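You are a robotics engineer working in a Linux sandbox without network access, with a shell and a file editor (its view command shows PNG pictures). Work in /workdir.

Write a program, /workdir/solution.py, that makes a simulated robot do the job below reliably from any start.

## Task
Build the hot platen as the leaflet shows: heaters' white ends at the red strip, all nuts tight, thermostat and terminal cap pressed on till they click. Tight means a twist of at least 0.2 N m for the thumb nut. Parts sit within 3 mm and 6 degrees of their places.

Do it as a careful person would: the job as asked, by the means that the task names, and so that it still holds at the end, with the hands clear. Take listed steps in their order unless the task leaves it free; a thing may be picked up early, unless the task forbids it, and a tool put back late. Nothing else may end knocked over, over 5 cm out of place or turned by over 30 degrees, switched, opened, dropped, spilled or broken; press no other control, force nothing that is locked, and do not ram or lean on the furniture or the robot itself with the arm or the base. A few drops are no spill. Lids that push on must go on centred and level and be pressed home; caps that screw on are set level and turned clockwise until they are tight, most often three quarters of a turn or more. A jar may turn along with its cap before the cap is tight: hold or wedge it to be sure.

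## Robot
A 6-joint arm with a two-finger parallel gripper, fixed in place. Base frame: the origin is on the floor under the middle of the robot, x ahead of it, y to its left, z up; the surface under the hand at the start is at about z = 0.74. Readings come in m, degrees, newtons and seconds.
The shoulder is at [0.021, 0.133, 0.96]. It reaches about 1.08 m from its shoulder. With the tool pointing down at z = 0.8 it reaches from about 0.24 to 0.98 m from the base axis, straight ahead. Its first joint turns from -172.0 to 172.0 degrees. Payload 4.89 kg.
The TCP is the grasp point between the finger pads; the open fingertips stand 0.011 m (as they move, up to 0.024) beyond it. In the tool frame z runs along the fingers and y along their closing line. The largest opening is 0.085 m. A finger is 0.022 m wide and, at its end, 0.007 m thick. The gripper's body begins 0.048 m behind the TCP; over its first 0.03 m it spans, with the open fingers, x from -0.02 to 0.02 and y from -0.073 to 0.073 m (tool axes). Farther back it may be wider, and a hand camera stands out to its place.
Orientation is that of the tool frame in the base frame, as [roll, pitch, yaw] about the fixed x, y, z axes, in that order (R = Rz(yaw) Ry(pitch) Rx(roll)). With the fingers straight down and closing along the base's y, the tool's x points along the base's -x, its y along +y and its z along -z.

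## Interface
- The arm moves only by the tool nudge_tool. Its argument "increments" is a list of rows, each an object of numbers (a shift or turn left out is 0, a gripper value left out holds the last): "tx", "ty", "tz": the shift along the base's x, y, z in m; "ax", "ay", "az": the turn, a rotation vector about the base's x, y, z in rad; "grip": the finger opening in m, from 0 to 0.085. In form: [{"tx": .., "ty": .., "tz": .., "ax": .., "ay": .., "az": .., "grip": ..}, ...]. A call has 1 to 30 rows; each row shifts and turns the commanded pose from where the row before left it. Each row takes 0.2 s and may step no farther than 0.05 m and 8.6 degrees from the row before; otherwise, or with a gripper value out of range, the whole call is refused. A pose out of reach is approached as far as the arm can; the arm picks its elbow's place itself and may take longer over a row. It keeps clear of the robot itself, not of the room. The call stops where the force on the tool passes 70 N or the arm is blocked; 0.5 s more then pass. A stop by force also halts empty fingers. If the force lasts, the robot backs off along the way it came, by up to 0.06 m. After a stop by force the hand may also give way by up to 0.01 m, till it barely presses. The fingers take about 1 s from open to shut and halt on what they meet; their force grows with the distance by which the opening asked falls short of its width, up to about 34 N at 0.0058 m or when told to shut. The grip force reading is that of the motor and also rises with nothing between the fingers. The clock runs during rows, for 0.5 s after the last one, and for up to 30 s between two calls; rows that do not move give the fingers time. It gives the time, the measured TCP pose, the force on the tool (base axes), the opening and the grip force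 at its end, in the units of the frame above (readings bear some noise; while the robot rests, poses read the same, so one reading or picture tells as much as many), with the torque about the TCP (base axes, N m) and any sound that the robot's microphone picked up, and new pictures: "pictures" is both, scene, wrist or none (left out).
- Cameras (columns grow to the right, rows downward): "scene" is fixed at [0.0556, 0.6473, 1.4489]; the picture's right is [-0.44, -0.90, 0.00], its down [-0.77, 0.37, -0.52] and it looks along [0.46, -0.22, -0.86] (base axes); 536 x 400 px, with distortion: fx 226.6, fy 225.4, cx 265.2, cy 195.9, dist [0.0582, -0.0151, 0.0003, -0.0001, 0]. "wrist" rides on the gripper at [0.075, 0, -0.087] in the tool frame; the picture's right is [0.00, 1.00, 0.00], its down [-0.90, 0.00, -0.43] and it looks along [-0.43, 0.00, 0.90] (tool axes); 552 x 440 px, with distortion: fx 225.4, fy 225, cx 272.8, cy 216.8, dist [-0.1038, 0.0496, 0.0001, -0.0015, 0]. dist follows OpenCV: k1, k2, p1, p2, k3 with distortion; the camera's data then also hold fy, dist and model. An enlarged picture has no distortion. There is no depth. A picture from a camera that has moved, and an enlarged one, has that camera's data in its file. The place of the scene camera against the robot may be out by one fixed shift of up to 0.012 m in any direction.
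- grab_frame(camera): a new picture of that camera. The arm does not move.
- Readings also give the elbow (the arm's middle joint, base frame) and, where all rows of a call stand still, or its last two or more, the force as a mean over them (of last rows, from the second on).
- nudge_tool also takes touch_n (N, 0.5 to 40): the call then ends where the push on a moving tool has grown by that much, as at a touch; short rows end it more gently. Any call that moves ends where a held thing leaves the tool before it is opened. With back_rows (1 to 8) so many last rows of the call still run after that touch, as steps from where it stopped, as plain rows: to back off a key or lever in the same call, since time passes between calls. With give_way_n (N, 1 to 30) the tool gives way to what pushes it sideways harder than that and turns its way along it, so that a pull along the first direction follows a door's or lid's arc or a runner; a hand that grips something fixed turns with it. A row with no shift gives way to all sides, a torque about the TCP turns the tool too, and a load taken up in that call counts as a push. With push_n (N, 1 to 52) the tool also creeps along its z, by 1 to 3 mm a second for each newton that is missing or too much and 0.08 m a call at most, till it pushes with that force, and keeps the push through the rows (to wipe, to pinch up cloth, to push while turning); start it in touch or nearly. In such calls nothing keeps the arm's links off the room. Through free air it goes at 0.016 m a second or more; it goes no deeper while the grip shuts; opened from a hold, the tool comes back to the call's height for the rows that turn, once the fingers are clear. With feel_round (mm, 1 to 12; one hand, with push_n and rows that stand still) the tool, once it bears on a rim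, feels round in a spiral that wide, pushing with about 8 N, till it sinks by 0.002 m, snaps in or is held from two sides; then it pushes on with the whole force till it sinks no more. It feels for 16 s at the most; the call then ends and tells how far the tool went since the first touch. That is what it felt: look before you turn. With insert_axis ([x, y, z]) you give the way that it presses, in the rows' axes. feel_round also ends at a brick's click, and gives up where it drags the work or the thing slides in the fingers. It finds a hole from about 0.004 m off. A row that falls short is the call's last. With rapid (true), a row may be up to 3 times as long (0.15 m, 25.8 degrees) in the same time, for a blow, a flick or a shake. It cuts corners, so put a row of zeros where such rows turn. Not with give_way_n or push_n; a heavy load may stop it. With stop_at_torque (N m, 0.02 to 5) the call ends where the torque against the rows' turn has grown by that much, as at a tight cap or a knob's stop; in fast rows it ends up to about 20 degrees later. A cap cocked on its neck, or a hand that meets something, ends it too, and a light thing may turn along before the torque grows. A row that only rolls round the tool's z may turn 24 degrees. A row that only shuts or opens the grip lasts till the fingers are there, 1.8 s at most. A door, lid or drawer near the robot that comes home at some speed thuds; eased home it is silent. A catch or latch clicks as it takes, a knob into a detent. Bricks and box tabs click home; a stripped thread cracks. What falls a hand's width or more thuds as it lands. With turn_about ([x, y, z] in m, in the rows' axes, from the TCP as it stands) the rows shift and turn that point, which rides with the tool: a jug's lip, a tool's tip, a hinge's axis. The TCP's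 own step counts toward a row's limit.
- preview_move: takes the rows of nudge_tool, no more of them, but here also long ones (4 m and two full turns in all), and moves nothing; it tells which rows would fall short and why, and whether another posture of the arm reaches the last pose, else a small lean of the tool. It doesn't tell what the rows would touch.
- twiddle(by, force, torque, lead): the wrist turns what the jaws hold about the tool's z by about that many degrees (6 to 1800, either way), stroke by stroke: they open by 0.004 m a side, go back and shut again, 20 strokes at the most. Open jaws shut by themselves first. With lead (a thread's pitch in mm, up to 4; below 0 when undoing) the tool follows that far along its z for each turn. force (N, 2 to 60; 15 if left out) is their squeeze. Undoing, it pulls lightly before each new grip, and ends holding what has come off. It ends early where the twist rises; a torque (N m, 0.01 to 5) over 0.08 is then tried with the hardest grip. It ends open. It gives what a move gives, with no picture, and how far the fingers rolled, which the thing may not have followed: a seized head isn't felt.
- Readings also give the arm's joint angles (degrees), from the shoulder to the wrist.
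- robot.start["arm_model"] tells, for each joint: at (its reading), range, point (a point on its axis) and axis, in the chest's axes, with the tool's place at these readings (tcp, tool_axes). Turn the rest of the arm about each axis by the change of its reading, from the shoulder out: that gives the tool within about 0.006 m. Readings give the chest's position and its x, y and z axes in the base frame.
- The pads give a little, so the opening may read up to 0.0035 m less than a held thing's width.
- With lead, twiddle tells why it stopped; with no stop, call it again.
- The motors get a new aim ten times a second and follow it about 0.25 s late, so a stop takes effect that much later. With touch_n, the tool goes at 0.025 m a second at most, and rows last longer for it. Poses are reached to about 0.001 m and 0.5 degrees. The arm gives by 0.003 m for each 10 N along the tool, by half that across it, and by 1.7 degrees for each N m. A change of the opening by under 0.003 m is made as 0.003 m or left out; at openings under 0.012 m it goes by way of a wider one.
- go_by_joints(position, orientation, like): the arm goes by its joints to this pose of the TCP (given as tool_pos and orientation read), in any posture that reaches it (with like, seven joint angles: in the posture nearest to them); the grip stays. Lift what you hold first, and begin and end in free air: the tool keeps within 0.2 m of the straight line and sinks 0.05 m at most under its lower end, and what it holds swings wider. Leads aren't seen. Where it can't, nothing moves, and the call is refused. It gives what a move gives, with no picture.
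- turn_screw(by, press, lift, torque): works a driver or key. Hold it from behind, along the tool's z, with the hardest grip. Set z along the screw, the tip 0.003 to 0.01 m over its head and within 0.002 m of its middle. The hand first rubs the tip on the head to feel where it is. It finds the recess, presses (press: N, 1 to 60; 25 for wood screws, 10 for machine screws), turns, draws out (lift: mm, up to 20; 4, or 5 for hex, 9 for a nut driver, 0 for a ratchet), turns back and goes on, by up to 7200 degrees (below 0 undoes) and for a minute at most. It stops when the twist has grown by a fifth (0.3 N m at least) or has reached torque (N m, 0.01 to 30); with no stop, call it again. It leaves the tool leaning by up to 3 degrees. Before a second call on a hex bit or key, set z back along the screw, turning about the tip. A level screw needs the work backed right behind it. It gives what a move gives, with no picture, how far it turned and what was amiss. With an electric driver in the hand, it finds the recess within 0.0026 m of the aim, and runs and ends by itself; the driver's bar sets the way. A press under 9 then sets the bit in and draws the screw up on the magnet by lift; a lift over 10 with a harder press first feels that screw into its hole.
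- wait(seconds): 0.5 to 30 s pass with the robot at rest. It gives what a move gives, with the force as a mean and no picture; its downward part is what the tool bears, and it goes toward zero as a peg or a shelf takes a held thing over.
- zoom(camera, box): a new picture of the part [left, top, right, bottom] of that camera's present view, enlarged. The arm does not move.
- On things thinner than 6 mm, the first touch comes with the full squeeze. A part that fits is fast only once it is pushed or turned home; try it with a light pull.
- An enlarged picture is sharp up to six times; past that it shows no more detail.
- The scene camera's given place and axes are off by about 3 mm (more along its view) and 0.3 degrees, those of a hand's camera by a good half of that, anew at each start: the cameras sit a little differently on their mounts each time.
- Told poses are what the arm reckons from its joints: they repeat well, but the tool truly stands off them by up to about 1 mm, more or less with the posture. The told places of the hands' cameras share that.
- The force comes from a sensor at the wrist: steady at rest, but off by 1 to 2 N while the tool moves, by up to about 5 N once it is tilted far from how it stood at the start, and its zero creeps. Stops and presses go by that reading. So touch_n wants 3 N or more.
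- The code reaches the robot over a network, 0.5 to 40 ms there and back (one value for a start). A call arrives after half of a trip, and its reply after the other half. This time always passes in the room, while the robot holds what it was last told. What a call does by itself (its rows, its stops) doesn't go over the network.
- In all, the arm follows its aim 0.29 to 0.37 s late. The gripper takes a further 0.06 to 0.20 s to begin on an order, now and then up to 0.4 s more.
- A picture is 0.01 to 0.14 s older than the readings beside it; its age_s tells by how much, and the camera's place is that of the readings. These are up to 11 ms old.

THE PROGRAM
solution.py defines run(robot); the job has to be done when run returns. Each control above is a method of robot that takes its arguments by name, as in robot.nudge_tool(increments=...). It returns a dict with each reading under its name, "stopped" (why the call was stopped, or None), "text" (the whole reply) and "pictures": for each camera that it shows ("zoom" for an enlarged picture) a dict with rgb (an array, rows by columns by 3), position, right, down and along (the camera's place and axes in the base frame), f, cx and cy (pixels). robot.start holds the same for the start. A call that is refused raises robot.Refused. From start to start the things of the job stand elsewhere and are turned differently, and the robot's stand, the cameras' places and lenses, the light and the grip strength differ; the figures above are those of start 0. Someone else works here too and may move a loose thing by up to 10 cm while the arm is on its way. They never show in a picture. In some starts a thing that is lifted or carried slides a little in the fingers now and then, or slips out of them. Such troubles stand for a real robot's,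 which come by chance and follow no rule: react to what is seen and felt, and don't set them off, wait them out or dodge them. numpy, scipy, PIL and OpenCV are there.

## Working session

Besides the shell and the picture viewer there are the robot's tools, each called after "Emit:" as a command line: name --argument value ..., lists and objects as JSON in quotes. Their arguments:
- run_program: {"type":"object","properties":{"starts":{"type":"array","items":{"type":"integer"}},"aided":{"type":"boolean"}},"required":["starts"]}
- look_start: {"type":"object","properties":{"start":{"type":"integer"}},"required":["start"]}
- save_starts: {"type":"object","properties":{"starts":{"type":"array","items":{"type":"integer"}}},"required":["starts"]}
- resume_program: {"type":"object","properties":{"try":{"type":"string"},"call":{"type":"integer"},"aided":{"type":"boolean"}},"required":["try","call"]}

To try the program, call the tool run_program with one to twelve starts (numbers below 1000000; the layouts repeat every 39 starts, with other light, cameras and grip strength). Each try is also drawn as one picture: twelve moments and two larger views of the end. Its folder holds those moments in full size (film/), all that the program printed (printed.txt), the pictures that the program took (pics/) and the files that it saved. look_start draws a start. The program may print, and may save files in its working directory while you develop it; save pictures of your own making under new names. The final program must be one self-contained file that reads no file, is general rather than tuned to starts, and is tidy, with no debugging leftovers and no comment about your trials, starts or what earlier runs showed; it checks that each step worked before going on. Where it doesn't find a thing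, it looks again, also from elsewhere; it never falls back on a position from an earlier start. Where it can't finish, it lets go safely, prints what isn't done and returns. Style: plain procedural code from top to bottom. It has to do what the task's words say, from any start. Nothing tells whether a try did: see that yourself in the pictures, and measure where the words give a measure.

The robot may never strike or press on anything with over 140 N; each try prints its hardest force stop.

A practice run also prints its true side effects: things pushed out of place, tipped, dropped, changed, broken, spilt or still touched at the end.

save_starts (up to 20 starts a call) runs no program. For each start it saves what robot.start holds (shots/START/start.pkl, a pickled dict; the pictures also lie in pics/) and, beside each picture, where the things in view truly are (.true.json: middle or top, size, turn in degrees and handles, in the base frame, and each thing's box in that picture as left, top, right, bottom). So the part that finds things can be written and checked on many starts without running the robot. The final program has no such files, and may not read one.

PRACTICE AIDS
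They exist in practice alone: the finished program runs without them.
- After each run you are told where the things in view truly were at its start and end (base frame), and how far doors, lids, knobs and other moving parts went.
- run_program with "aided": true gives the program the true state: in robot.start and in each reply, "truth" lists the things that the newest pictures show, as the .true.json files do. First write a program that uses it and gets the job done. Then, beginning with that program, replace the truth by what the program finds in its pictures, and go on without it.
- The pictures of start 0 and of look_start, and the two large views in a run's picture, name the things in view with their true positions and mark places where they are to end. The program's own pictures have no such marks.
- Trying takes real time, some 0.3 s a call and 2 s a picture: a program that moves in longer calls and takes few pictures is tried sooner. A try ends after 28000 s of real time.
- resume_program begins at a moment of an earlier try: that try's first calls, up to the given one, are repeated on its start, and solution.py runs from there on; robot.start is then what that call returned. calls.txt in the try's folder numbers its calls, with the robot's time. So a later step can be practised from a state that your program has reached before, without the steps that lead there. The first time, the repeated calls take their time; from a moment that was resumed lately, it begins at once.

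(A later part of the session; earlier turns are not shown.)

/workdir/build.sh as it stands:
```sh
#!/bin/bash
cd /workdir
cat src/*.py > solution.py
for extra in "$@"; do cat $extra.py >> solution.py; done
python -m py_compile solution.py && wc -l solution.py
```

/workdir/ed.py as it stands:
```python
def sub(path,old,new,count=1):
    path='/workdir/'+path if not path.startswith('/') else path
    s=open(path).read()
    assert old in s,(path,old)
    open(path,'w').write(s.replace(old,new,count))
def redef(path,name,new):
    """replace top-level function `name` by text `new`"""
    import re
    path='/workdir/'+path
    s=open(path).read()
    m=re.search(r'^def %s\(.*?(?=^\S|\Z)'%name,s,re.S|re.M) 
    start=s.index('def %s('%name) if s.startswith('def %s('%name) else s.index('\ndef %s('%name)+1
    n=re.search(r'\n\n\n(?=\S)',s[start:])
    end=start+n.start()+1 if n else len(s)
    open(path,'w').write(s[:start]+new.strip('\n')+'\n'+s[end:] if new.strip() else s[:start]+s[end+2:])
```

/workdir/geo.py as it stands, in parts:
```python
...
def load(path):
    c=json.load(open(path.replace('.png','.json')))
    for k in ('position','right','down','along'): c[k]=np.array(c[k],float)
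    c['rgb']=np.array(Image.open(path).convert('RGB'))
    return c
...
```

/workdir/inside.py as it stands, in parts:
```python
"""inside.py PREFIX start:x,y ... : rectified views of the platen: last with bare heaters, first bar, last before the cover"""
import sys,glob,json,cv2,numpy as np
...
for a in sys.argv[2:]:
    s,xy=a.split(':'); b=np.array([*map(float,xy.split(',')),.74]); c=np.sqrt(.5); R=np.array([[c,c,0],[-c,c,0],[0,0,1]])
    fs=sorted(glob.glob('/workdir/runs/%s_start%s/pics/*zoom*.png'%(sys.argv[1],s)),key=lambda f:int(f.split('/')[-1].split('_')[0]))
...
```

Emit:
run_program --starts '[32,33,34,35,36,37,38,200,400,600,800,1000]'

```text
start 32: the program ran to its end; ended at 1746 s after 677 calls; force stops 0; side effects: none; picture: runs/058_start32/film.png
truly, at the start (base frame, m): cartridge heater middle [0.254, 0.773, 0.758], turned -58.0 degrees; cartridge heater middle [0.497, 0.787, 0.758], turned -61.0 degrees; cartridge heater middle [0.515, 0.755, 0.758], turned -61.0 degrees; cartridge heater middle [0.532, 0.724, 0.758], turned -61.0 degrees; copper clamp bar middle [0.303, 0.576, 0.745], turned 178.0 degrees; insulating block middle [0.27, 0.772, 0.746], turned 49.0 degrees; copper clamp bar middle [0.422, 0.634, 0.745], turned -27.0 degrees; insulating block middle [0.409, 0.943, 0.746], turned -121.0 degrees; platen cover middle [0.801, 0.276, 0.767], turned -129.0 degrees; white spacer middle [0.798, 0.592, 0.747], turned 8.0 degrees; white spacer middle [0.645, 0.427, 0.747], turned 136.0 degrees; white spacer middle [0.752, 0.638, 0.747], turned 164.0 degrees; safety thermostat middle [0.668, 0.567, 0.749], turned -1.0 degrees; terminal cap middle [0.613, 0.268, 0.749], turned -151.0 degrees; thumb nut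 middle [0.462, 0.459, 0.747], turned -152.0 degrees; thumb nut middle [0.57, 0.3, 0.747], turned 28.0 degrees
truly, at the end (base frame, m): platen cover middle [0.564, 0.523, 0.808], turned -45.0 degrees; terminal cap middle [0.602, 0.563, 0.822], turned -135.0 degrees; thumb nut middle [0.652, 0.51, 0.815], turned 173.0 degrees; thumb nut middle [0.579, 0.436, 0.815], turned -51.0 degrees; thumb nut middle [0.477, 0.537, 0.815], turned -39.0 degrees; thumb nut middle [0.55, 0.611, 0.815], turned 0.0 degrees; heater plate middle [0.565, 0.524, 0.78], turned -45.0 degrees; sensor stand middle [0.633, 0.647, 0.75], turned -45.0 degrees; heater stand middle [0.506, 0.771, 0.749], turned -61.0 degrees; leaflet middle [0.854, 0.742, 0.873], turned -44.0 degrees
The platen is built.

start 33: the program ran to its end; ended at 1869 s after 724 calls; force stops 0; side effects: none; picture: runs/058_start33/film.png
truly, at the start (base frame, m): cartridge heater middle [0.74, 0.029, 0.758], turned -90.0 degrees; cartridge heater middle [0.74, -0.007, 0.758], turned -90.0 degrees; cartridge heater middle [0.74, -0.043, 0.758], turned -90.0 degrees; cartridge heater middle [0.74, -0.079, 0.758], turned -90.0 degrees; heat sensor middle [0.894, -0.322, 0.754], turned 110.0 degrees; copper clamp bar middle [0.491, -0.169, 0.745], turned -66.0 degrees; insulating block middle [0.763, 0.124, 0.746], turned -170.0 degrees; copper clamp bar middle [0.556, 0.015, 0.745], turned 54.0 degrees; insulating block middle [0.572, 0.21, 0.746], turned -15.0 degrees; platen cover middle [0.817, -0.596, 0.767], turned 0.0 degrees; white spacer middle [0.609, -0.342, 0.747], turned -115.0 degrees; white spacer middle [0.502, -0.376, 0.747], turned 124.0 degrees; white spacer middle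 [0.863, -0.07, 0.747], turned 22.0 degrees; white spacer middle [0.794, -0.432, 0.747], turned -8.0 degrees; safety thermostat middle [0.795, -0.281, 0.749], turned 176.0 degrees; terminal cap middle [0.625, -0.511, 0.749], turned 124.0 degrees
truly, at the end (base frame, m): platen cover middle [0.672, -0.23, 0.808], turned -90.0 degrees; terminal cap middle [0.727, -0.229, 0.822], turned 137.0 degrees; thumb nut middle [0.619, -0.159, 0.815], turned -87.0 degrees; thumb nut middle [0.621, -0.303, 0.815], turned -88.0 degrees; thumb nut middle [0.725, -0.301, 0.815], turned -99.0 degrees; thumb nut middle [0.723, -0.157, 0.815], turned 46.0 degrees; heater plate middle [0.672, -0.23, 0.78], turned -89.0 degrees; sensor stand middle [0.805, -0.19, 0.75], turned -90.0 degrees; heater stand middle [0.74, -0.025, 0.749], turned -90.0 degrees; leaflet middle [1.021, -0.202, 0.873], turned -91.0 degrees
The platen is built.

start 34: the program ran to its end; ended at 1679 s after 684 calls; force stops 0; side effects: none; picture: runs/058_start34/film.png
truly, at the start (base frame, m): cartridge heater middle [0.362, 0.763, 0.746], turned 124.0 degrees; cartridge heater middle [0.454, 0.729, 0.758], turned -39.0 degrees; cartridge heater middle [0.482, 0.706, 0.758], turned -39.0 degrees; cartridge heater middle [0.51, 0.684, 0.758], turned -39.0 degrees; heat sensor middle [0.39, 0.431, 0.754], turned 154.0 degrees; copper clamp bar middle [0.355, 0.624, 0.745], turned -45.0 degrees; insulating block middle [0.299, 0.754, 0.746], turned 47.0 degrees; copper clamp bar middle [0.399, 0.64, 0.745], turned -45.0 degrees; insulating block middle [0.178, 0.827, 0.746], turned 174.0 degrees; platen cover middle [0.96, 0.306, 0.767], turned -175.0 degrees; white spacer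 middle [0.571, 0.269, 0.747], turned -150.0 degrees; white spacer middle [0.665, 0.305, 0.747], turned -68.0 degrees; safety thermostat middle [0.729, 0.625, 0.749], turned -40.0 degrees; terminal cap middle [0.717, 0.255, 0.749], turned -67.0 degrees; thumb nut middle [0.529, 0.351, 0.747], turned 168.0 degrees; thumb nut middle [0.582, 0.333, 0.747], turned -107.0 degrees
truly, at the end (base frame, m): platen cover middle [0.565, 0.524, 0.808], turned -45.0 degrees; terminal cap middle [0.604, 0.563, 0.822], turned -32.0 degrees; thumb nut middle [0.478, 0.538, 0.815], turned 160.0 degrees; thumb nut middle [0.58, 0.436, 0.815], turned 173.0 degrees; thumb nut middle [0.653, 0.51, 0.815], turned -35.0 degrees; thumb nut middle [0.551, 0.611, 0.815], turned -117.0 degrees; heater plate middle [0.565, 0.524, 0.78], turned -45.0 degrees; sensor stand middle [0.633, 0.647, 0.75], turned -45.0 degrees; heater stand middle [0.468, 0.717, 0.749], turned -39.0 degrees; leaflet middle [0.787, 0.776, 0.873], turned -48.0 degrees
The platen is built.

start 35: the program ran to its end; ended at 1610 s after 678 calls; force stops 0; side effects: none; picture: runs/058_start35/film.png
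truly, at the start (base frame, m): cartridge heater middle [0.423, 0.65, 0.752], turned 88.0 degrees; cartridge heater middle [0.478, 0.608, 0.758], turned -53.0 degrees; cartridge heater middle [0.5, 0.579, 0.758], turned -53.0 degrees; cartridge heater middle [0.521, 0.551, 0.758], turned -53.0 degrees; heat sensor middle [0.607, 0.674, 0.754], turned 51.0 degrees; copper clamp bar middle [0.375, 0.546, 0.745], turned -56.0 degrees; insulating block middle [0.551, 0.796, 0.746], turned 5.0 degrees; copper clamp bar middle [0.335, 0.501, 0.745], turned -40.0 degrees; insulating block middle [0.236, 0.742, 0.746], turned 36.0 degrees; platen cover middle [0.963, 0.209, 0.767], turned -135.0 degrees; white spacer middle [0.756, 0.142, 0.747], turned -13.0 degrees; white spacer middle [0.809, 0.514, 0.747], turned -48.0 degrees; white spacer middle [0.783, 0.352, 0.747], turned 51.0 degrees; white spacer middle [0.785, 0.47, 0.747], turned -16.0 degrees; safety thermostat middle [0.73, 0.46, 0.749], turned -131.0 degrees; terminal cap middle [0.764, 0.236, 0.749], turned 107.0 degrees
truly, at the end (base frame, m): platen cover middle [0.601, 0.419, 0.808], turned -45.0 degrees; terminal cap middle [0.64, 0.458, 0.822], turned 122.0 degrees; thumb nut middle [0.513, 0.432, 0.815], turned 161.0 degrees; thumb nut middle [0.689, 0.403, 0.816], turned 111.0 degrees; thumb nut middle [0.587, 0.505, 0.816], turned -74.0 degrees; thumb nut middle [0.615, 0.33, 0.815], turned -128.0 degrees; heater plate middle [0.601, 0.417, 0.78], turned -45.0 degrees; sensor stand middle [0.668, 0.541, 0.75], turned -45.0 degrees; heater stand middle [0.489, 0.594, 0.749], turned -53.0 degrees; leaflet middle [0.853, 0.664, 0.873], turned -41.0 degrees
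The platen is built.

start 36: the program ran to its end; ended at 1695 s after 694 calls; force stops 0; side effects: none; picture: runs/058_start36/film.png
truly, at the start (base frame, m): cartridge heater middle [0.287, 0.806, 0.75], turned -168.0 degrees; cartridge heater middle [0.343, 0.716, 0.758], turned -44.0 degrees; cartridge heater middle [0.369, 0.691, 0.758], turned -44.0 degrees; cartridge heater middle [0.411, 0.608, 0.746], turned -45.0 degrees; heat sensor middle [0.258, 0.491, 0.754], turned -12.0 degrees; copper clamp bar middle [0.337, 0.386, 0.745], turned -66.0 degrees; insulating block middle [0.144, 0.715, 0.746], turned 42.0 degrees; copper clamp bar middle [0.255, 0.571, 0.745], turned 145.0 degrees; insulating block middle [0.203, 0.952, 0.746], turned -168.0 degrees; platen cover middle [0.841, 0.328, 0.767], turned 11.0 degrees; white spacer middle [0.522, 0.223, 0.747], turned 39.0 degrees; white spacer middle [0.522, 0.671, 0.747], turned -145.0 degrees; white spacer middle [0.62, 0.391, 0.747], turned 73.0 degrees; white spacer middle [0.577, 0.649, 0.747], turned -95.0 degrees; safety thermostat middle [0.551, 0.55, 0.749], turned 112.0 degrees; terminal cap middle [0.522, 0.335, 0.749], turned -54.0 degrees
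truly, at the end (base frame, m): platen cover middle [0.46, 0.489, 0.808], turned -45.0 degrees; terminal cap middle [0.499, 0.528, 0.822], turned -34.0 degrees; thumb nut middle [0.371, 0.503, 0.816], turned -76.0 degrees; thumb nut middle [0.473, 0.401, 0.815], turned -113.0 degrees; thumb nut middle [0.547, 0.474, 0.815], turned -13.0 degrees; thumb nut middle [0.445, 0.576, 0.816], turned -164.0 degrees; heater plate middle [0.459, 0.489, 0.78], turned -45.0 degrees; sensor stand middle [0.527, 0.612, 0.75], turned -45.0 degrees; heater stand middle [0.356, 0.703, 0.749], turned -44.0 degrees; leaflet middle [0.719, 0.719, 0.873], turned -40.0 degrees
The platen is built.

start 37: the program ran to its end; ended at 1673 s after 624 calls; force stops 0; side effects: none; picture: runs/058_start37/film.png
truly, at the start (base frame, m): cartridge heater middle [0.398, 0.773, 0.758], turned -47.0 degrees; cartridge heater middle [0.327, 0.803, 0.746], turned 115.0 degrees; cartridge heater middle [0.447, 0.72, 0.758], turned -47.0 degrees; cartridge heater middle [0.472, 0.694, 0.758], turned -47.0 degrees; heat sensor middle [0.249, 0.558, 0.754], turned -125.0 degrees; copper clamp bar middle [0.332, 0.493, 0.745], turned 152.0 degrees; insulating block middle [0.181, 0.933, 0.746], turned 84.0 degrees; copper clamp bar middle [0.128, 0.691, 0.745], turned -41.0 degrees; insulating block middle [0.269, 0.858, 0.746], turned 43.0 degrees; platen cover middle [0.776, 0.406, 0.767], turned -142.0 degrees; white spacer middle [0.601, 0.238, 0.747], turned 172.0 degrees; white spacer middle [0.633, 0.341, 0.747], turned -63.0 degrees; white spacer middle [0.614, 0.596, 0.747], turned 130.0 degrees; terminal cap middle [0.559, 0.397, 0.749], turned -46.0 degrees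; thumb nut middle [0.411, 0.368, 0.747], turned -132.0 degrees; thumb nut middle [0.506, 0.345, 0.747], turned -47.0 degrees
truly, at the end (base frame, m): platen cover middle [0.495, 0.524, 0.808], turned -45.0 degrees; terminal cap middle [0.534, 0.563, 0.822], turned -1.0 degrees; thumb nut middle [0.582, 0.509, 0.815], turned -153.0 degrees; thumb nut middle [0.481, 0.611, 0.815], turned 3.0 degrees; thumb nut middle [0.508, 0.436, 0.815], turned -75.0 degrees; thumb nut middle [0.407, 0.538, 0.815], turned -24.0 degrees; heater plate middle [0.495, 0.524, 0.78], turned -45.0 degrees; sensor stand middle [0.562, 0.647, 0.75], turned -45.0 degrees; heater stand middle [0.435, 0.733, 0.749], turned -47.0 degrees; leaflet middle [0.728, 0.766, 0.873], turned -44.0 degrees
The platen is built.

start 38: the program ran to its end; ended at 1676 s after 671 calls; force stops 1, the hardest at 70 N; side effects: none; picture: runs/058_start38/film.png
truly, at the start (base frame, m): cartridge heater middle [0.56, -0.319, 0.758], turned 63.0 degrees; cartridge heater middle [0.605, -0.196, 0.758], turned 91.0 degrees; cartridge heater middle [0.604, -0.16, 0.758], turned 91.0 degrees; cartridge heater middle [0.603, -0.124, 0.758], turned 91.0 degrees; heat sensor middle [0.918, 0.013, 0.754], turned 156.0 degrees; copper clamp bar middle [0.886, -0.142, 0.745], turned 101.0 degrees; insulating block middle [0.645, -0.484, 0.746], turned -162.0 degrees; copper clamp bar middle [0.812, -0.192, 0.745], turned 91.0 degrees; insulating block middle [0.514, -0.345, 0.746], turned -144.0 degrees; platen cover middle [0.733, 0.451, 0.767], turned 118.0 degrees; white spacer middle [0.577, 0.111, 0.747], turned -36.0 degrees; white spacer middle [0.625, 0.262, 0.747],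 turned -117.0 degrees; white spacer middle [0.567, 0.154, 0.747], turned 157.0 degrees; safety thermostat middle [0.636, 0.18, 0.749], turned 12.0 degrees; terminal cap middle [0.771, 0.16, 0.749], turned 63.0 degrees; thumb nut middle [0.845, 0.073, 0.747], turned -64.0 degrees
truly, at the end (base frame, m): platen cover middle [0.73, 0.03, 0.808], turned 90.0 degrees; terminal cap middle [0.675, 0.03, 0.822], turned -12.0 degrees; thumb nut middle [0.677, -0.041, 0.815], turned -175.0 degrees; thumb nut middle [0.782, 0.102, 0.815], turned 45.0 degrees; thumb nut middle [0.678, 0.103, 0.815], turned -42.0 degrees; thumb nut middle [0.781, -0.042, 0.815], turned -12.0 degrees; heater plate middle [0.73, 0.031, 0.78], turned 90.0 degrees; sensor stand middle [0.595, -0.01, 0.75], turned 90.0 degrees; heater stand middle [0.604, -0.178, 0.749], turned 91.0 degrees; leaflet middle [0.388, -0.005, 0.873], turned 91.0 degrees
The platen is built.

start 200: the program ran to its end; ended at 1831 s after 733 calls; force stops 0; side effects: none; picture: runs/058_start200/film.png
truly, at the start (base frame, m): cartridge heater middle [0.449, 0.78, 0.758], turned -43.0 degrees; cartridge heater middle [0.475, 0.755, 0.758], turned -43.0 degrees; heat sensor middle [0.78, 0.488, 0.754], turned -64.0 degrees; copper clamp bar middle [0.209, 0.736, 0.745], turned -78.0 degrees; insulating block middle [0.332, 0.858, 0.746], turned 31.0 degrees; copper clamp bar middle [0.377, 0.661, 0.745], turned -74.0 degrees; insulating block middle [0.296, 0.918, 0.746], turned 31.0 degrees; platen cover middle [0.852, 0.384, 0.767], turned -38.0 degrees; white spacer middle [0.485, 0.359, 0.747], turned -82.0 degrees; white spacer middle [0.644, 0.334, 0.747], turned 56.0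 degrees; safety thermostat middle [0.695, 0.528, 0.749], turned -32.0 degrees; terminal cap middle [0.679, 0.397, 0.749], turned -36.0 degrees; thumb nut middle [0.458, 0.473, 0.747], turned 46.0 degrees; thumb nut middle [0.505, 0.424, 0.747], turned 176.0 degrees; thumb nut middle [0.577, 0.405, 0.747], turned -72.0 degrees; thumb nut middle [0.668, 0.485, 0.747], turned 71.0 degrees
truly, at the end (base frame, m): platen cover middle [0.53, 0.559, 0.808], turned -45.0 degrees; terminal cap middle [0.569, 0.598, 0.822], turned -21.0 degrees; thumb nut middle [0.544, 0.471, 0.815], turned -64.0 degrees; thumb nut middle [0.617, 0.544, 0.815], turned 129.0 degrees; thumb nut middle [0.442, 0.573, 0.815], turned -50.0 degrees; thumb nut middle [0.516, 0.646, 0.815], turned 116.0 degrees; heater plate middle [0.53, 0.559, 0.78], turned -45.0 degrees; sensor stand middle [0.597, 0.683, 0.75], turned -45.0 degrees; heater stand middle [0.462, 0.767, 0.749], turned -43.0 degrees; leaflet middle [0.709, 0.86, 0.873], turned -48.0 degrees
The platen is built.

start 400: the program ran to its end; ended at 1700 s after 671 calls; force stops 0; side effects: none; picture: runs/058_start400/film.png
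truly, at the start (base frame, m): cartridge heater middle [0.461, 0.751, 0.758], turned -44.0 degrees; cartridge heater middle [0.487, 0.726, 0.758], turned -44.0 degrees; cartridge heater middle [0.513, 0.701, 0.758], turned -44.0 degrees; cartridge heater middle [0.539, 0.676, 0.758], turned -44.0 degrees; copper clamp bar middle [0.382, 0.549, 0.745], turned 25.0 degrees; insulating block middle [0.356, 0.782, 0.746], turned 46.0 degrees; copper clamp bar middle [0.453, 0.948, 0.745], turned -22.0 degrees; insulating block middle [0.213, 0.759, 0.746], turned 56.0 degrees; platen cover middle [0.927, 0.325, 0.767], turned -177.0 degrees; white spacer middle [0.453, 0.419, 0.747], turned 135.0 degrees; terminal cap middle [0.708, 0.245, 0.749], turned 6.0 degrees; thumb nut middle [0.543, 0.354, 0.747], turned 178.0 degrees; thumb nut middle [0.606, 0.338, 0.747], turned -35.0 degrees; thumb nut middle [0.646, 0.294, 0.747], turned 45.0 degrees
truly, at the end (base frame, m): platen cover middle [0.566, 0.524, 0.808], turned -45.0 degrees; terminal cap middle [0.605, 0.562, 0.822], turned 36.0 degrees; thumb nut middle [0.653, 0.509, 0.815], turned 156.0 degrees; thumb nut middle [0.478, 0.538, 0.815], turned -27.0 degrees; thumb nut middle [0.552, 0.611, 0.815], turned 20.0 degrees; thumb nut middle [0.58, 0.436, 0.815], turned -34.0 degrees; heater plate middle [0.566, 0.524, 0.78], turned -45.0 degrees; sensor stand middle [0.633, 0.647, 0.75], turned -45.0 degrees; heater stand middle [0.5, 0.714, 0.749], turned -44.0 degrees; leaflet middle [0.809, 0.732, 0.873], turned -41.0 degrees
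The platen is built.

start 600: the program ran to its end; ended at 1639 s after 668 calls; force stops 0; side effects: none; picture: runs/058_start600/film.png
truly, at the start (base frame, m): cartridge heater middle [0.4, 0.723, 0.746], turned -32.0 degrees; cartridge heater middle [0.44, 0.636, 0.758], turned -47.0 degrees; cartridge heater middle [0.464, 0.61, 0.758], turned -47.0 degrees; cartridge heater middle [0.489, 0.584, 0.758], turned -47.0 degrees; copper clamp bar middle [0.298, 0.468, 0.745], turned 85.0 degrees; insulating block middle [0.312, 0.786, 0.746], turned -22.0 degrees; copper clamp bar middle [0.49, 0.296, 0.745], turned -34.0 degrees; insulating block middle [0.138, 0.628, 0.746], turned 145.0 degrees; platen cover middle [0.951, 0.306, 0.767], turned -7.0 degrees; white spacer middle [0.636, 0.481, 0.747], turned 172.0 degrees; white spacer middle [0.685, 0.405, 0.747], turned 147.0 degrees; safety thermostat middle [0.667, 0.534, 0.749], turned -119.0 degrees; terminal cap middle [0.598, 0.208, 0.749], turned 175.0 degrees; thumb nut middle [0.691, 0.347, 0.747], turned -29.0 degrees; thumb nut middle [0.692, 0.232, 0.747], turned -129.0 degrees; thumb nut middle [0.625, 0.316, 0.747], turned -43.0 degrees
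truly, at the end (base frame, m): platen cover middle [0.531, 0.417, 0.808], turned -45.0 degrees; terminal cap middle [0.57, 0.456, 0.822], turned -156.0 degrees; thumb nut middle [0.618, 0.403, 0.815], turned -44.0 degrees; thumb nut middle [0.516, 0.505, 0.816], turned 113.0 degrees; thumb nut middle [0.442, 0.431, 0.816], turned 173.0 degrees; thumb nut middle [0.544, 0.329, 0.815], turned -149.0 degrees; heater plate middle [0.53, 0.417, 0.78], turned -45.0 degrees; sensor stand middle [0.598, 0.541, 0.75], turned -45.0 degrees; leaflet middle [0.719, 0.672, 0.873], turned -45.0 degrees; heater stand middle [0.452, 0.623, 0.749], turned -47.0 degrees
The platen is built.

start 800: the program ran to its end; ended at 1653 s after 636 calls; force stops 0; side effects: none; picture: runs/058_start800/film.png
truly, at the start (base frame, m): cartridge heater middle [0.405, 0.876, 0.746], turned 64.0 degrees; cartridge heater middle [0.281, 0.737, 0.752], turned -42.0 degrees; cartridge heater middle [0.399, 0.676, 0.758], turned -52.0 degrees; cartridge heater middle [0.421, 0.648, 0.758], turned -52.0 degrees; heat sensor middle [0.629, 0.342, 0.754], turned -30.0 degrees; copper clamp bar middle [0.292, 0.54, 0.745], turned 129.0 degrees; insulating block middle [0.29, 0.83, 0.746], turned 45.0 degrees; copper clamp bar middle [0.287, 0.631, 0.745], turned -52.0 degrees; insulating block middle [0.192, 0.901, 0.746], turned -179.0 degrees; platen cover middle [0.837, 0.346, 0.767], turned 95.0 degrees; white spacer middle [0.609, 0.312, 0.747], turned 78.0 degrees; white spacer middle [0.626, 0.388, 0.747], turned -143.0 degrees; white spacer middle [0.68, 0.607, 0.747], turned 84.0 degrees; white spacer middle [0.623, 0.477, 0.747], turned -19.0 degrees;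 safety thermostat middle [0.643, 0.669, 0.749], turned 38.0 degrees; terminal cap middle [0.587, 0.234, 0.749], turned -41.0 degrees
truly, at the end (base frame, m): platen cover middle [0.494, 0.523, 0.808], turned -45.0 degrees; terminal cap middle [0.533, 0.561, 0.822], turned -17.0 degrees; thumb nut middle [0.407, 0.537, 0.815], turned 168.0 degrees; thumb nut middle [0.582, 0.508, 0.815], turned 82.0 degrees; thumb nut middle [0.508, 0.435, 0.815], turned -127.0 degrees; thumb nut middle [0.48, 0.611, 0.815], turned 151.0 degrees; heater plate middle [0.494, 0.523, 0.78], turned -45.0 degrees; sensor stand middle [0.562, 0.647, 0.75], turned -45.0 degrees; heater stand middle [0.388, 0.69, 0.749], turned -52.0 degrees; leaflet middle [0.714, 0.785, 0.873], turned -48.0 degrees
The platen is built.

start 1000: the program ran to its end; ended at 1767 s after 705 calls; force stops 0; side effects: none; picture: runs/058_start1000/film.png
truly, at the start (base frame, m): cartridge heater middle [0.313, 0.754, 0.75], turned 106.0 degrees; cartridge heater middle [0.401, 0.719, 0.758], turned -42.0 degrees; cartridge heater middle [0.428, 0.695, 0.758], turned -42.0 degrees; cartridge heater middle [0.503, 0.726, 0.755], turned -41.0 degrees; heat sensor middle [0.502, 0.376, 0.754], turned -44.0 degrees; copper clamp bar middle [0.326, 0.504, 0.745], turned 82.0 degrees; insulating block middle [0.146, 0.798, 0.746], turned -136.0 degrees; copper clamp bar middle [0.37, 0.605, 0.745], turned -49.0 degrees; insulating block middle [0.391, 0.927, 0.746], turned 118.0 degrees; platen cover middle [0.786, 0.224, 0.767], turned 129.0 degrees; white spacer middle [0.662, 0.456, 0.747], turned -41.0 degrees; white spacer middle [0.568, 0.312, 0.747], turned 94.0 degrees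; white spacer middle [0.763, 0.42, 0.747], turned 31.0 degrees; safety thermostat middle [0.738, 0.503, 0.749], turned 46.0 degrees; terminal cap middle [0.654, 0.173, 0.749], turned -84.0 degrees; thumb nut middle [0.475, 0.305, 0.747], turned -61.0 degrees
truly, at the end (base frame, m): platen cover middle [0.53, 0.488, 0.808], turned -45.0 degrees; terminal cap middle [0.569, 0.527, 0.822], turned -54.0 degrees; thumb nut middle [0.443, 0.503, 0.815], turned -54.0 degrees; thumb nut middle [0.545, 0.401, 0.815], turned 68.0 degrees; thumb nut middle [0.517, 0.576, 0.815], turned 74.0 degrees; thumb nut middle [0.619, 0.474, 0.815], turned 23.0 degrees; heater plate middle [0.531, 0.488, 0.78], turned -45.0 degrees; sensor stand middle [0.597, 0.612, 0.75], turned -45.0 degrees; leaflet middle [0.777, 0.732, 0.873], turned -49.0 degrees; heater stand middle [0.415, 0.707, 0.749], turned -42.0 degrees
The platen is built.
```

```bash
cd /workdir && cp solution.py final_v7.py && python - <<'E'
from ed import sub
sub('inside.py',"s,xy=a.split(':'); b=np.array([*map(float,xy.split(',')),.74]); c=np.sqrt(.5); R=np.array([[c,c,0],[-c,c,0],[0,0,1]])",
"s,xy=a.split(':'); v=[*map(float,xy.split(',')),-45]; b=np.array([*v[:2],.74]); c,sn=np.cos(np.radians(v[2])),np.sin(np.radians(v[2])); R=np.array([[c,-sn,0],[sn,c,0],[0,0,1]])")
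E
for d in runs/058*; do echo $d $(ls $d/pics/*zoom*.png | wc -l) $(grep -c twiddle $d/calls.txt); done; ls runs/058_start38; head -5 runs/058_start38/calls.txt; cat runs/058_start38/printed.txt
python inside.py 058 32:0.565,0.524 33:0.672,-0.23,-90 34:0.565,0.524 35:0.601,0.417 36:0.459,0.489 37:0.495,0.524 38:0.73,0.031,90 200:0.53,0.559 400:0.566,0.524 600:0.53,0.417 800:0.494,0.523 1000:0.531,0.488
```

```text
runs/058_start1000 193 12
runs/058_start200 202 12
runs/058_start32 175 12
runs/058_start33 205 12
runs/058_start34 191 12
runs/058_start35 188 11
runs/058_start36 196 12
runs/058_start37 175 12
runs/058_start38 195 12
runs/058_start400 183 12
runs/058_start600 185 11
runs/058_start800 175 12
calls.txt
film
film.png
pics
printed.txt
solution.py
1 1.9 s nudge_tool
2 5.4 s nudge_tool
3 5.4 s zoom
4 7.5 s nudge_tool
5 7.5 s zoom
The platen is built.
```

View /workdir/runs/058_start38/film.png

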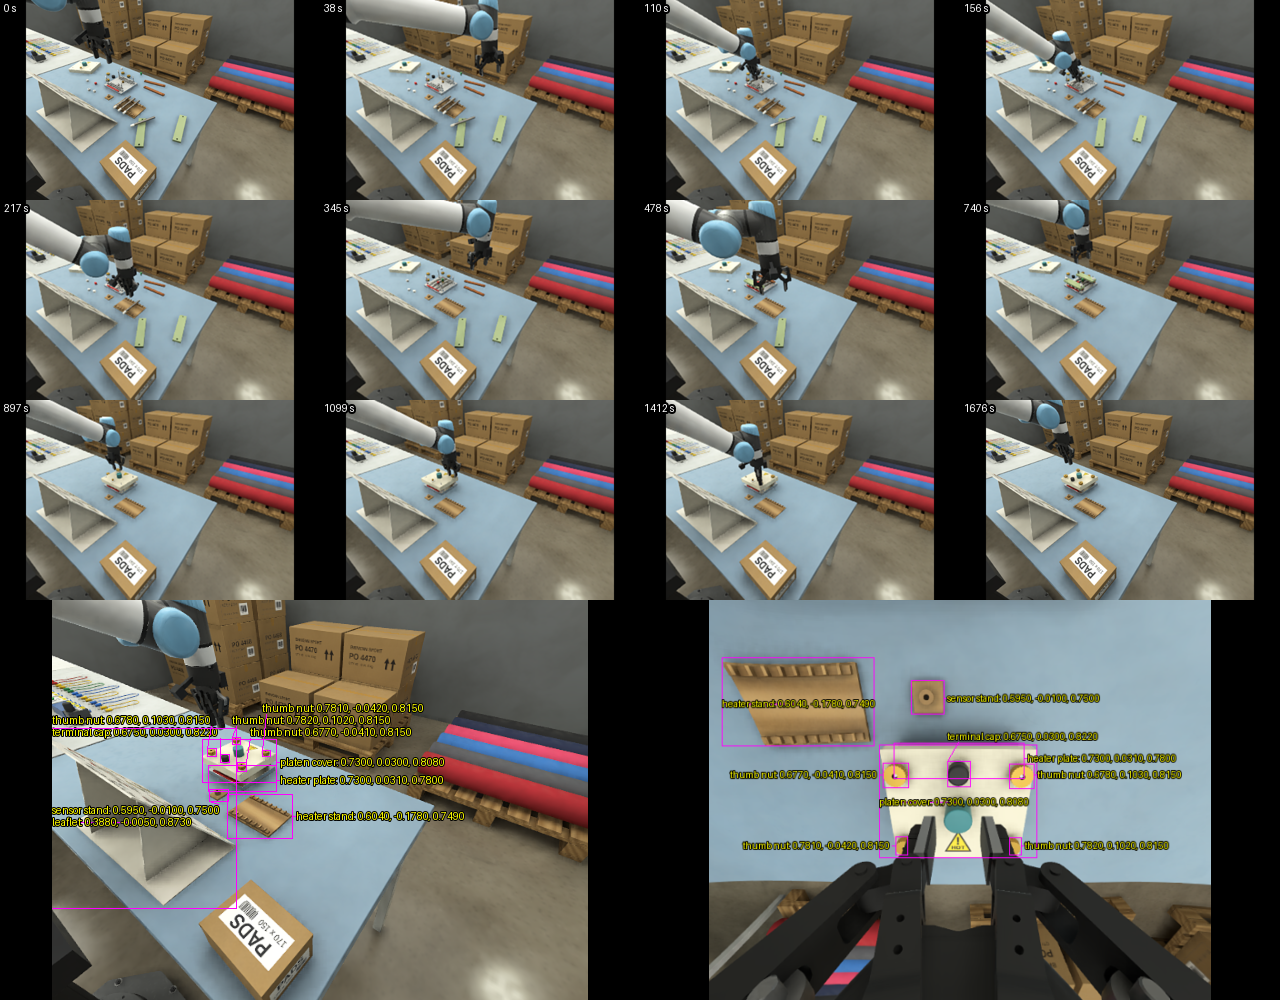

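View /workdir/pics/m1.png

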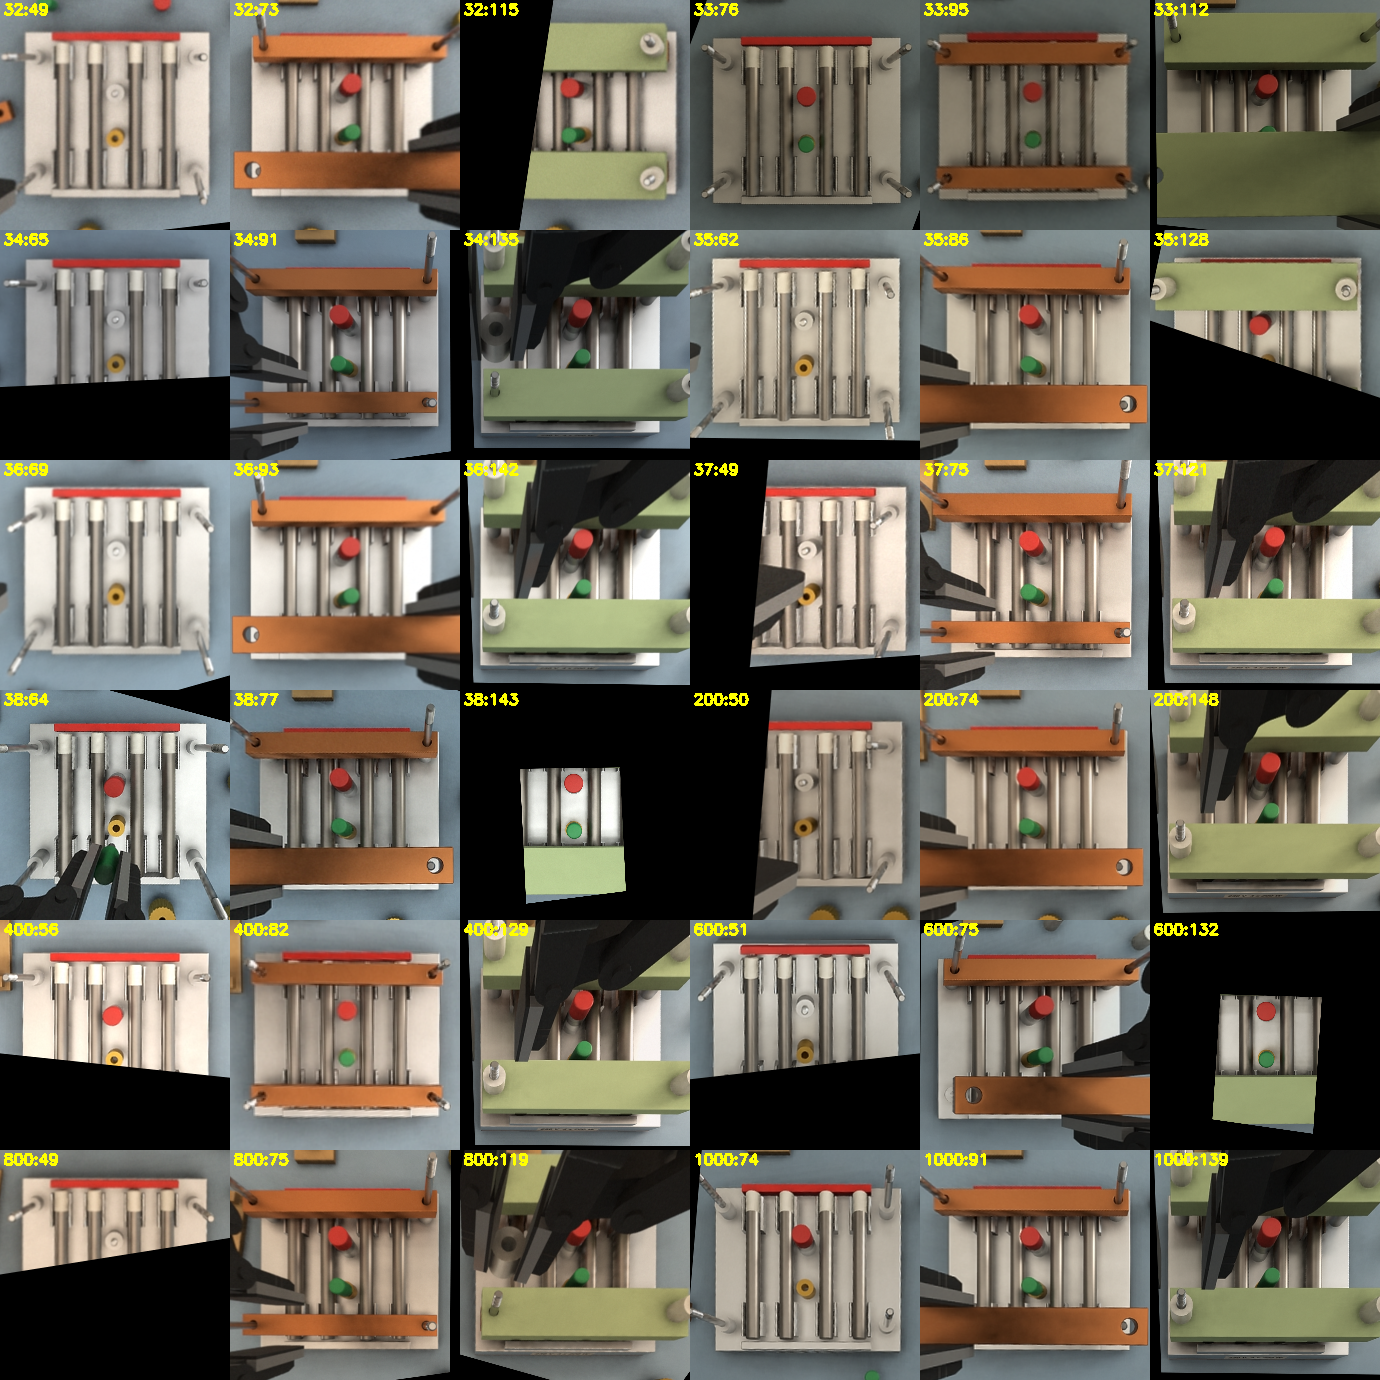

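```bash
cd /workdir && head -60 runs/058_start38/calls.txt | tr '\n' ';'; python - <<'E'
import glob,json
fs=sorted(glob.glob('/workdir/runs/058_start38/pics/*.json'),key=lambda f:int(f.split('/')[-1].split('_')[0]))
for f in fs[:26]:
    d=json.load(open(f)); print(f.split('/')[-1],d['position'],[round(x,2) for x in d['along']])
E
./build.sh dev
```

```text
1 1.9 s nudge_tool;2 5.4 s nudge_tool;3 5.4 s zoom;4 7.5 s nudge_tool;5 7.5 s zoom;6 9.5 s nudge_tool;7 9.6 s zoom;8 11.6 s nudge_tool;9 11.6 s zoom;10 13.7 s nudge_tool;11 13.7 s zoom;12 15.7 s nudge_tool;13 15.8 s zoom;14 17.8 s nudge_tool;15 17.8 s zoom;16 19.9 s nudge_tool;17 19.9 s zoom;18 22.0 s nudge_tool;19 22.0 s zoom;20 24.4 s nudge_tool;21 24.5 s zoom;22 26.7 s nudge_tool;23 26.7 s zoom;24 29.0 s nudge_tool;25 29.0 s zoom;26 31.2 s nudge_tool;27 31.3 s zoom;28 33.5 s nudge_tool;29 33.5 s zoom;30 35.8 s nudge_tool;31 35.8 s zoom;32 38.1 s nudge_tool;33 38.1 s zoom;34 40.4 s nudge_tool;35 40.4 s zoom;36 42.6 s nudge_tool;37 42.6 s zoom;38 52.7 s nudge_tool;39 52.7 s zoom;40 55.4 s nudge_tool;41 55.4 s zoom;42 59.0 s nudge_tool;43 59.0 s zoom;44 62.9 s nudge_tool;45 62.9 s zoom;46 65.3 s nudge_tool;47 65.4 s zoom;48 69.2 s nudge_tool;49 69.2 s zoom;50 81.6 s nudge_tool;51 81.7 s zoom;52 85.0 s nudge_tool;53 85.1 s zoom;54 89.9 s nudge_tool;55 92.5 s nudge_tool;56 93.8 s nudge_tool;57 93.8 s zoom;58 96.2 s nudge_tool;59 97.4 s nudge_tool;60 99.1 s nudge_tool;000_wrist.json [0.4997, -0.0863, 1.1114] [0.43, 0.0, -0.9]
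000_scene.json [0.2275, -0.6445, 1.2929] [0.62, 0.46, -0.63]
004_zoom.json [0.4054, -0.4894, 1.0506] [0.22, 0.15, -0.96]
006_zoom.json [0.5048, -0.403, 1.0504] [0.18, 0.2, -0.96]
008_zoom.json [0.5817, -0.2959, 1.051] [0.13, 0.23, -0.96]
011_zoom.json [0.6333, -0.1758, 1.0501] [0.08, 0.26, -0.96]
013_zoom.json [0.6582, -0.0459, 1.0503] [0.02, 0.27, -0.96]
015_zoom.json [0.6539, 0.0847, 1.0498] [-0.04, 0.27, -0.96]
018_zoom.json [0.6205, 0.212, 1.0502] [-0.09, 0.25, -0.96]
020_zoom.json [0.5607, 0.3294, 1.0503] [-0.15, 0.23, -0.96]
022_zoom.json [0.4768, 0.4309, 1.0502] [-0.19, 0.19, -0.96]
025_zoom.json [0.6036, 0.56, 1.0494] [-0.2, 0.19, -0.96]
027_zoom.json [0.7119, 0.4292, 1.0497] [-0.15, 0.22, -0.96]
029_zoom.json [0.7897, 0.2765, 1.0501] [-0.1, 0.25, -0.96]
032_zoom.json [0.833, 0.111, 1.0502] [-0.04, 0.27, -0.96]
034_zoom.json [0.8377, -0.0591, 1.0498] [0.02, 0.26, -0.96]
036_zoom.json [0.8066, -0.2283, 1.0503] [0.07, 0.26, -0.96]
039_zoom.json [0.7378, -0.3848, 1.0502] [0.13, 0.23, -0.96]
041_zoom.json [0.638, -0.5238, 1.0494] [0.18, 0.2, -0.96]
043_zoom.json [0.51, -0.6368, 1.05] [0.22, 0.16, -0.96]
046_zoom.json [0.6581, 0.0334, 1.0502] [-0.01, 0.27, -0.96]
048_zoom.json [0.6628, -0.0474, 0.9651] [-0.02, 0.27, -0.96]
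051_zoom.json [0.732, -0.0344, 1.0117] [-0.02, 0.43, -0.9]
053_zoom.json [0.7485, 0.032, 1.0193] [0.09, 0.01, -1.0]
056_zoom.json [0.5839, 0.0254, 0.9739] [0.71, 0.03, -0.7]
058_zoom.json [0.7245, 0.0986, 1.011] [0.03, -0.43, -0.9]
1948 solution.py
```

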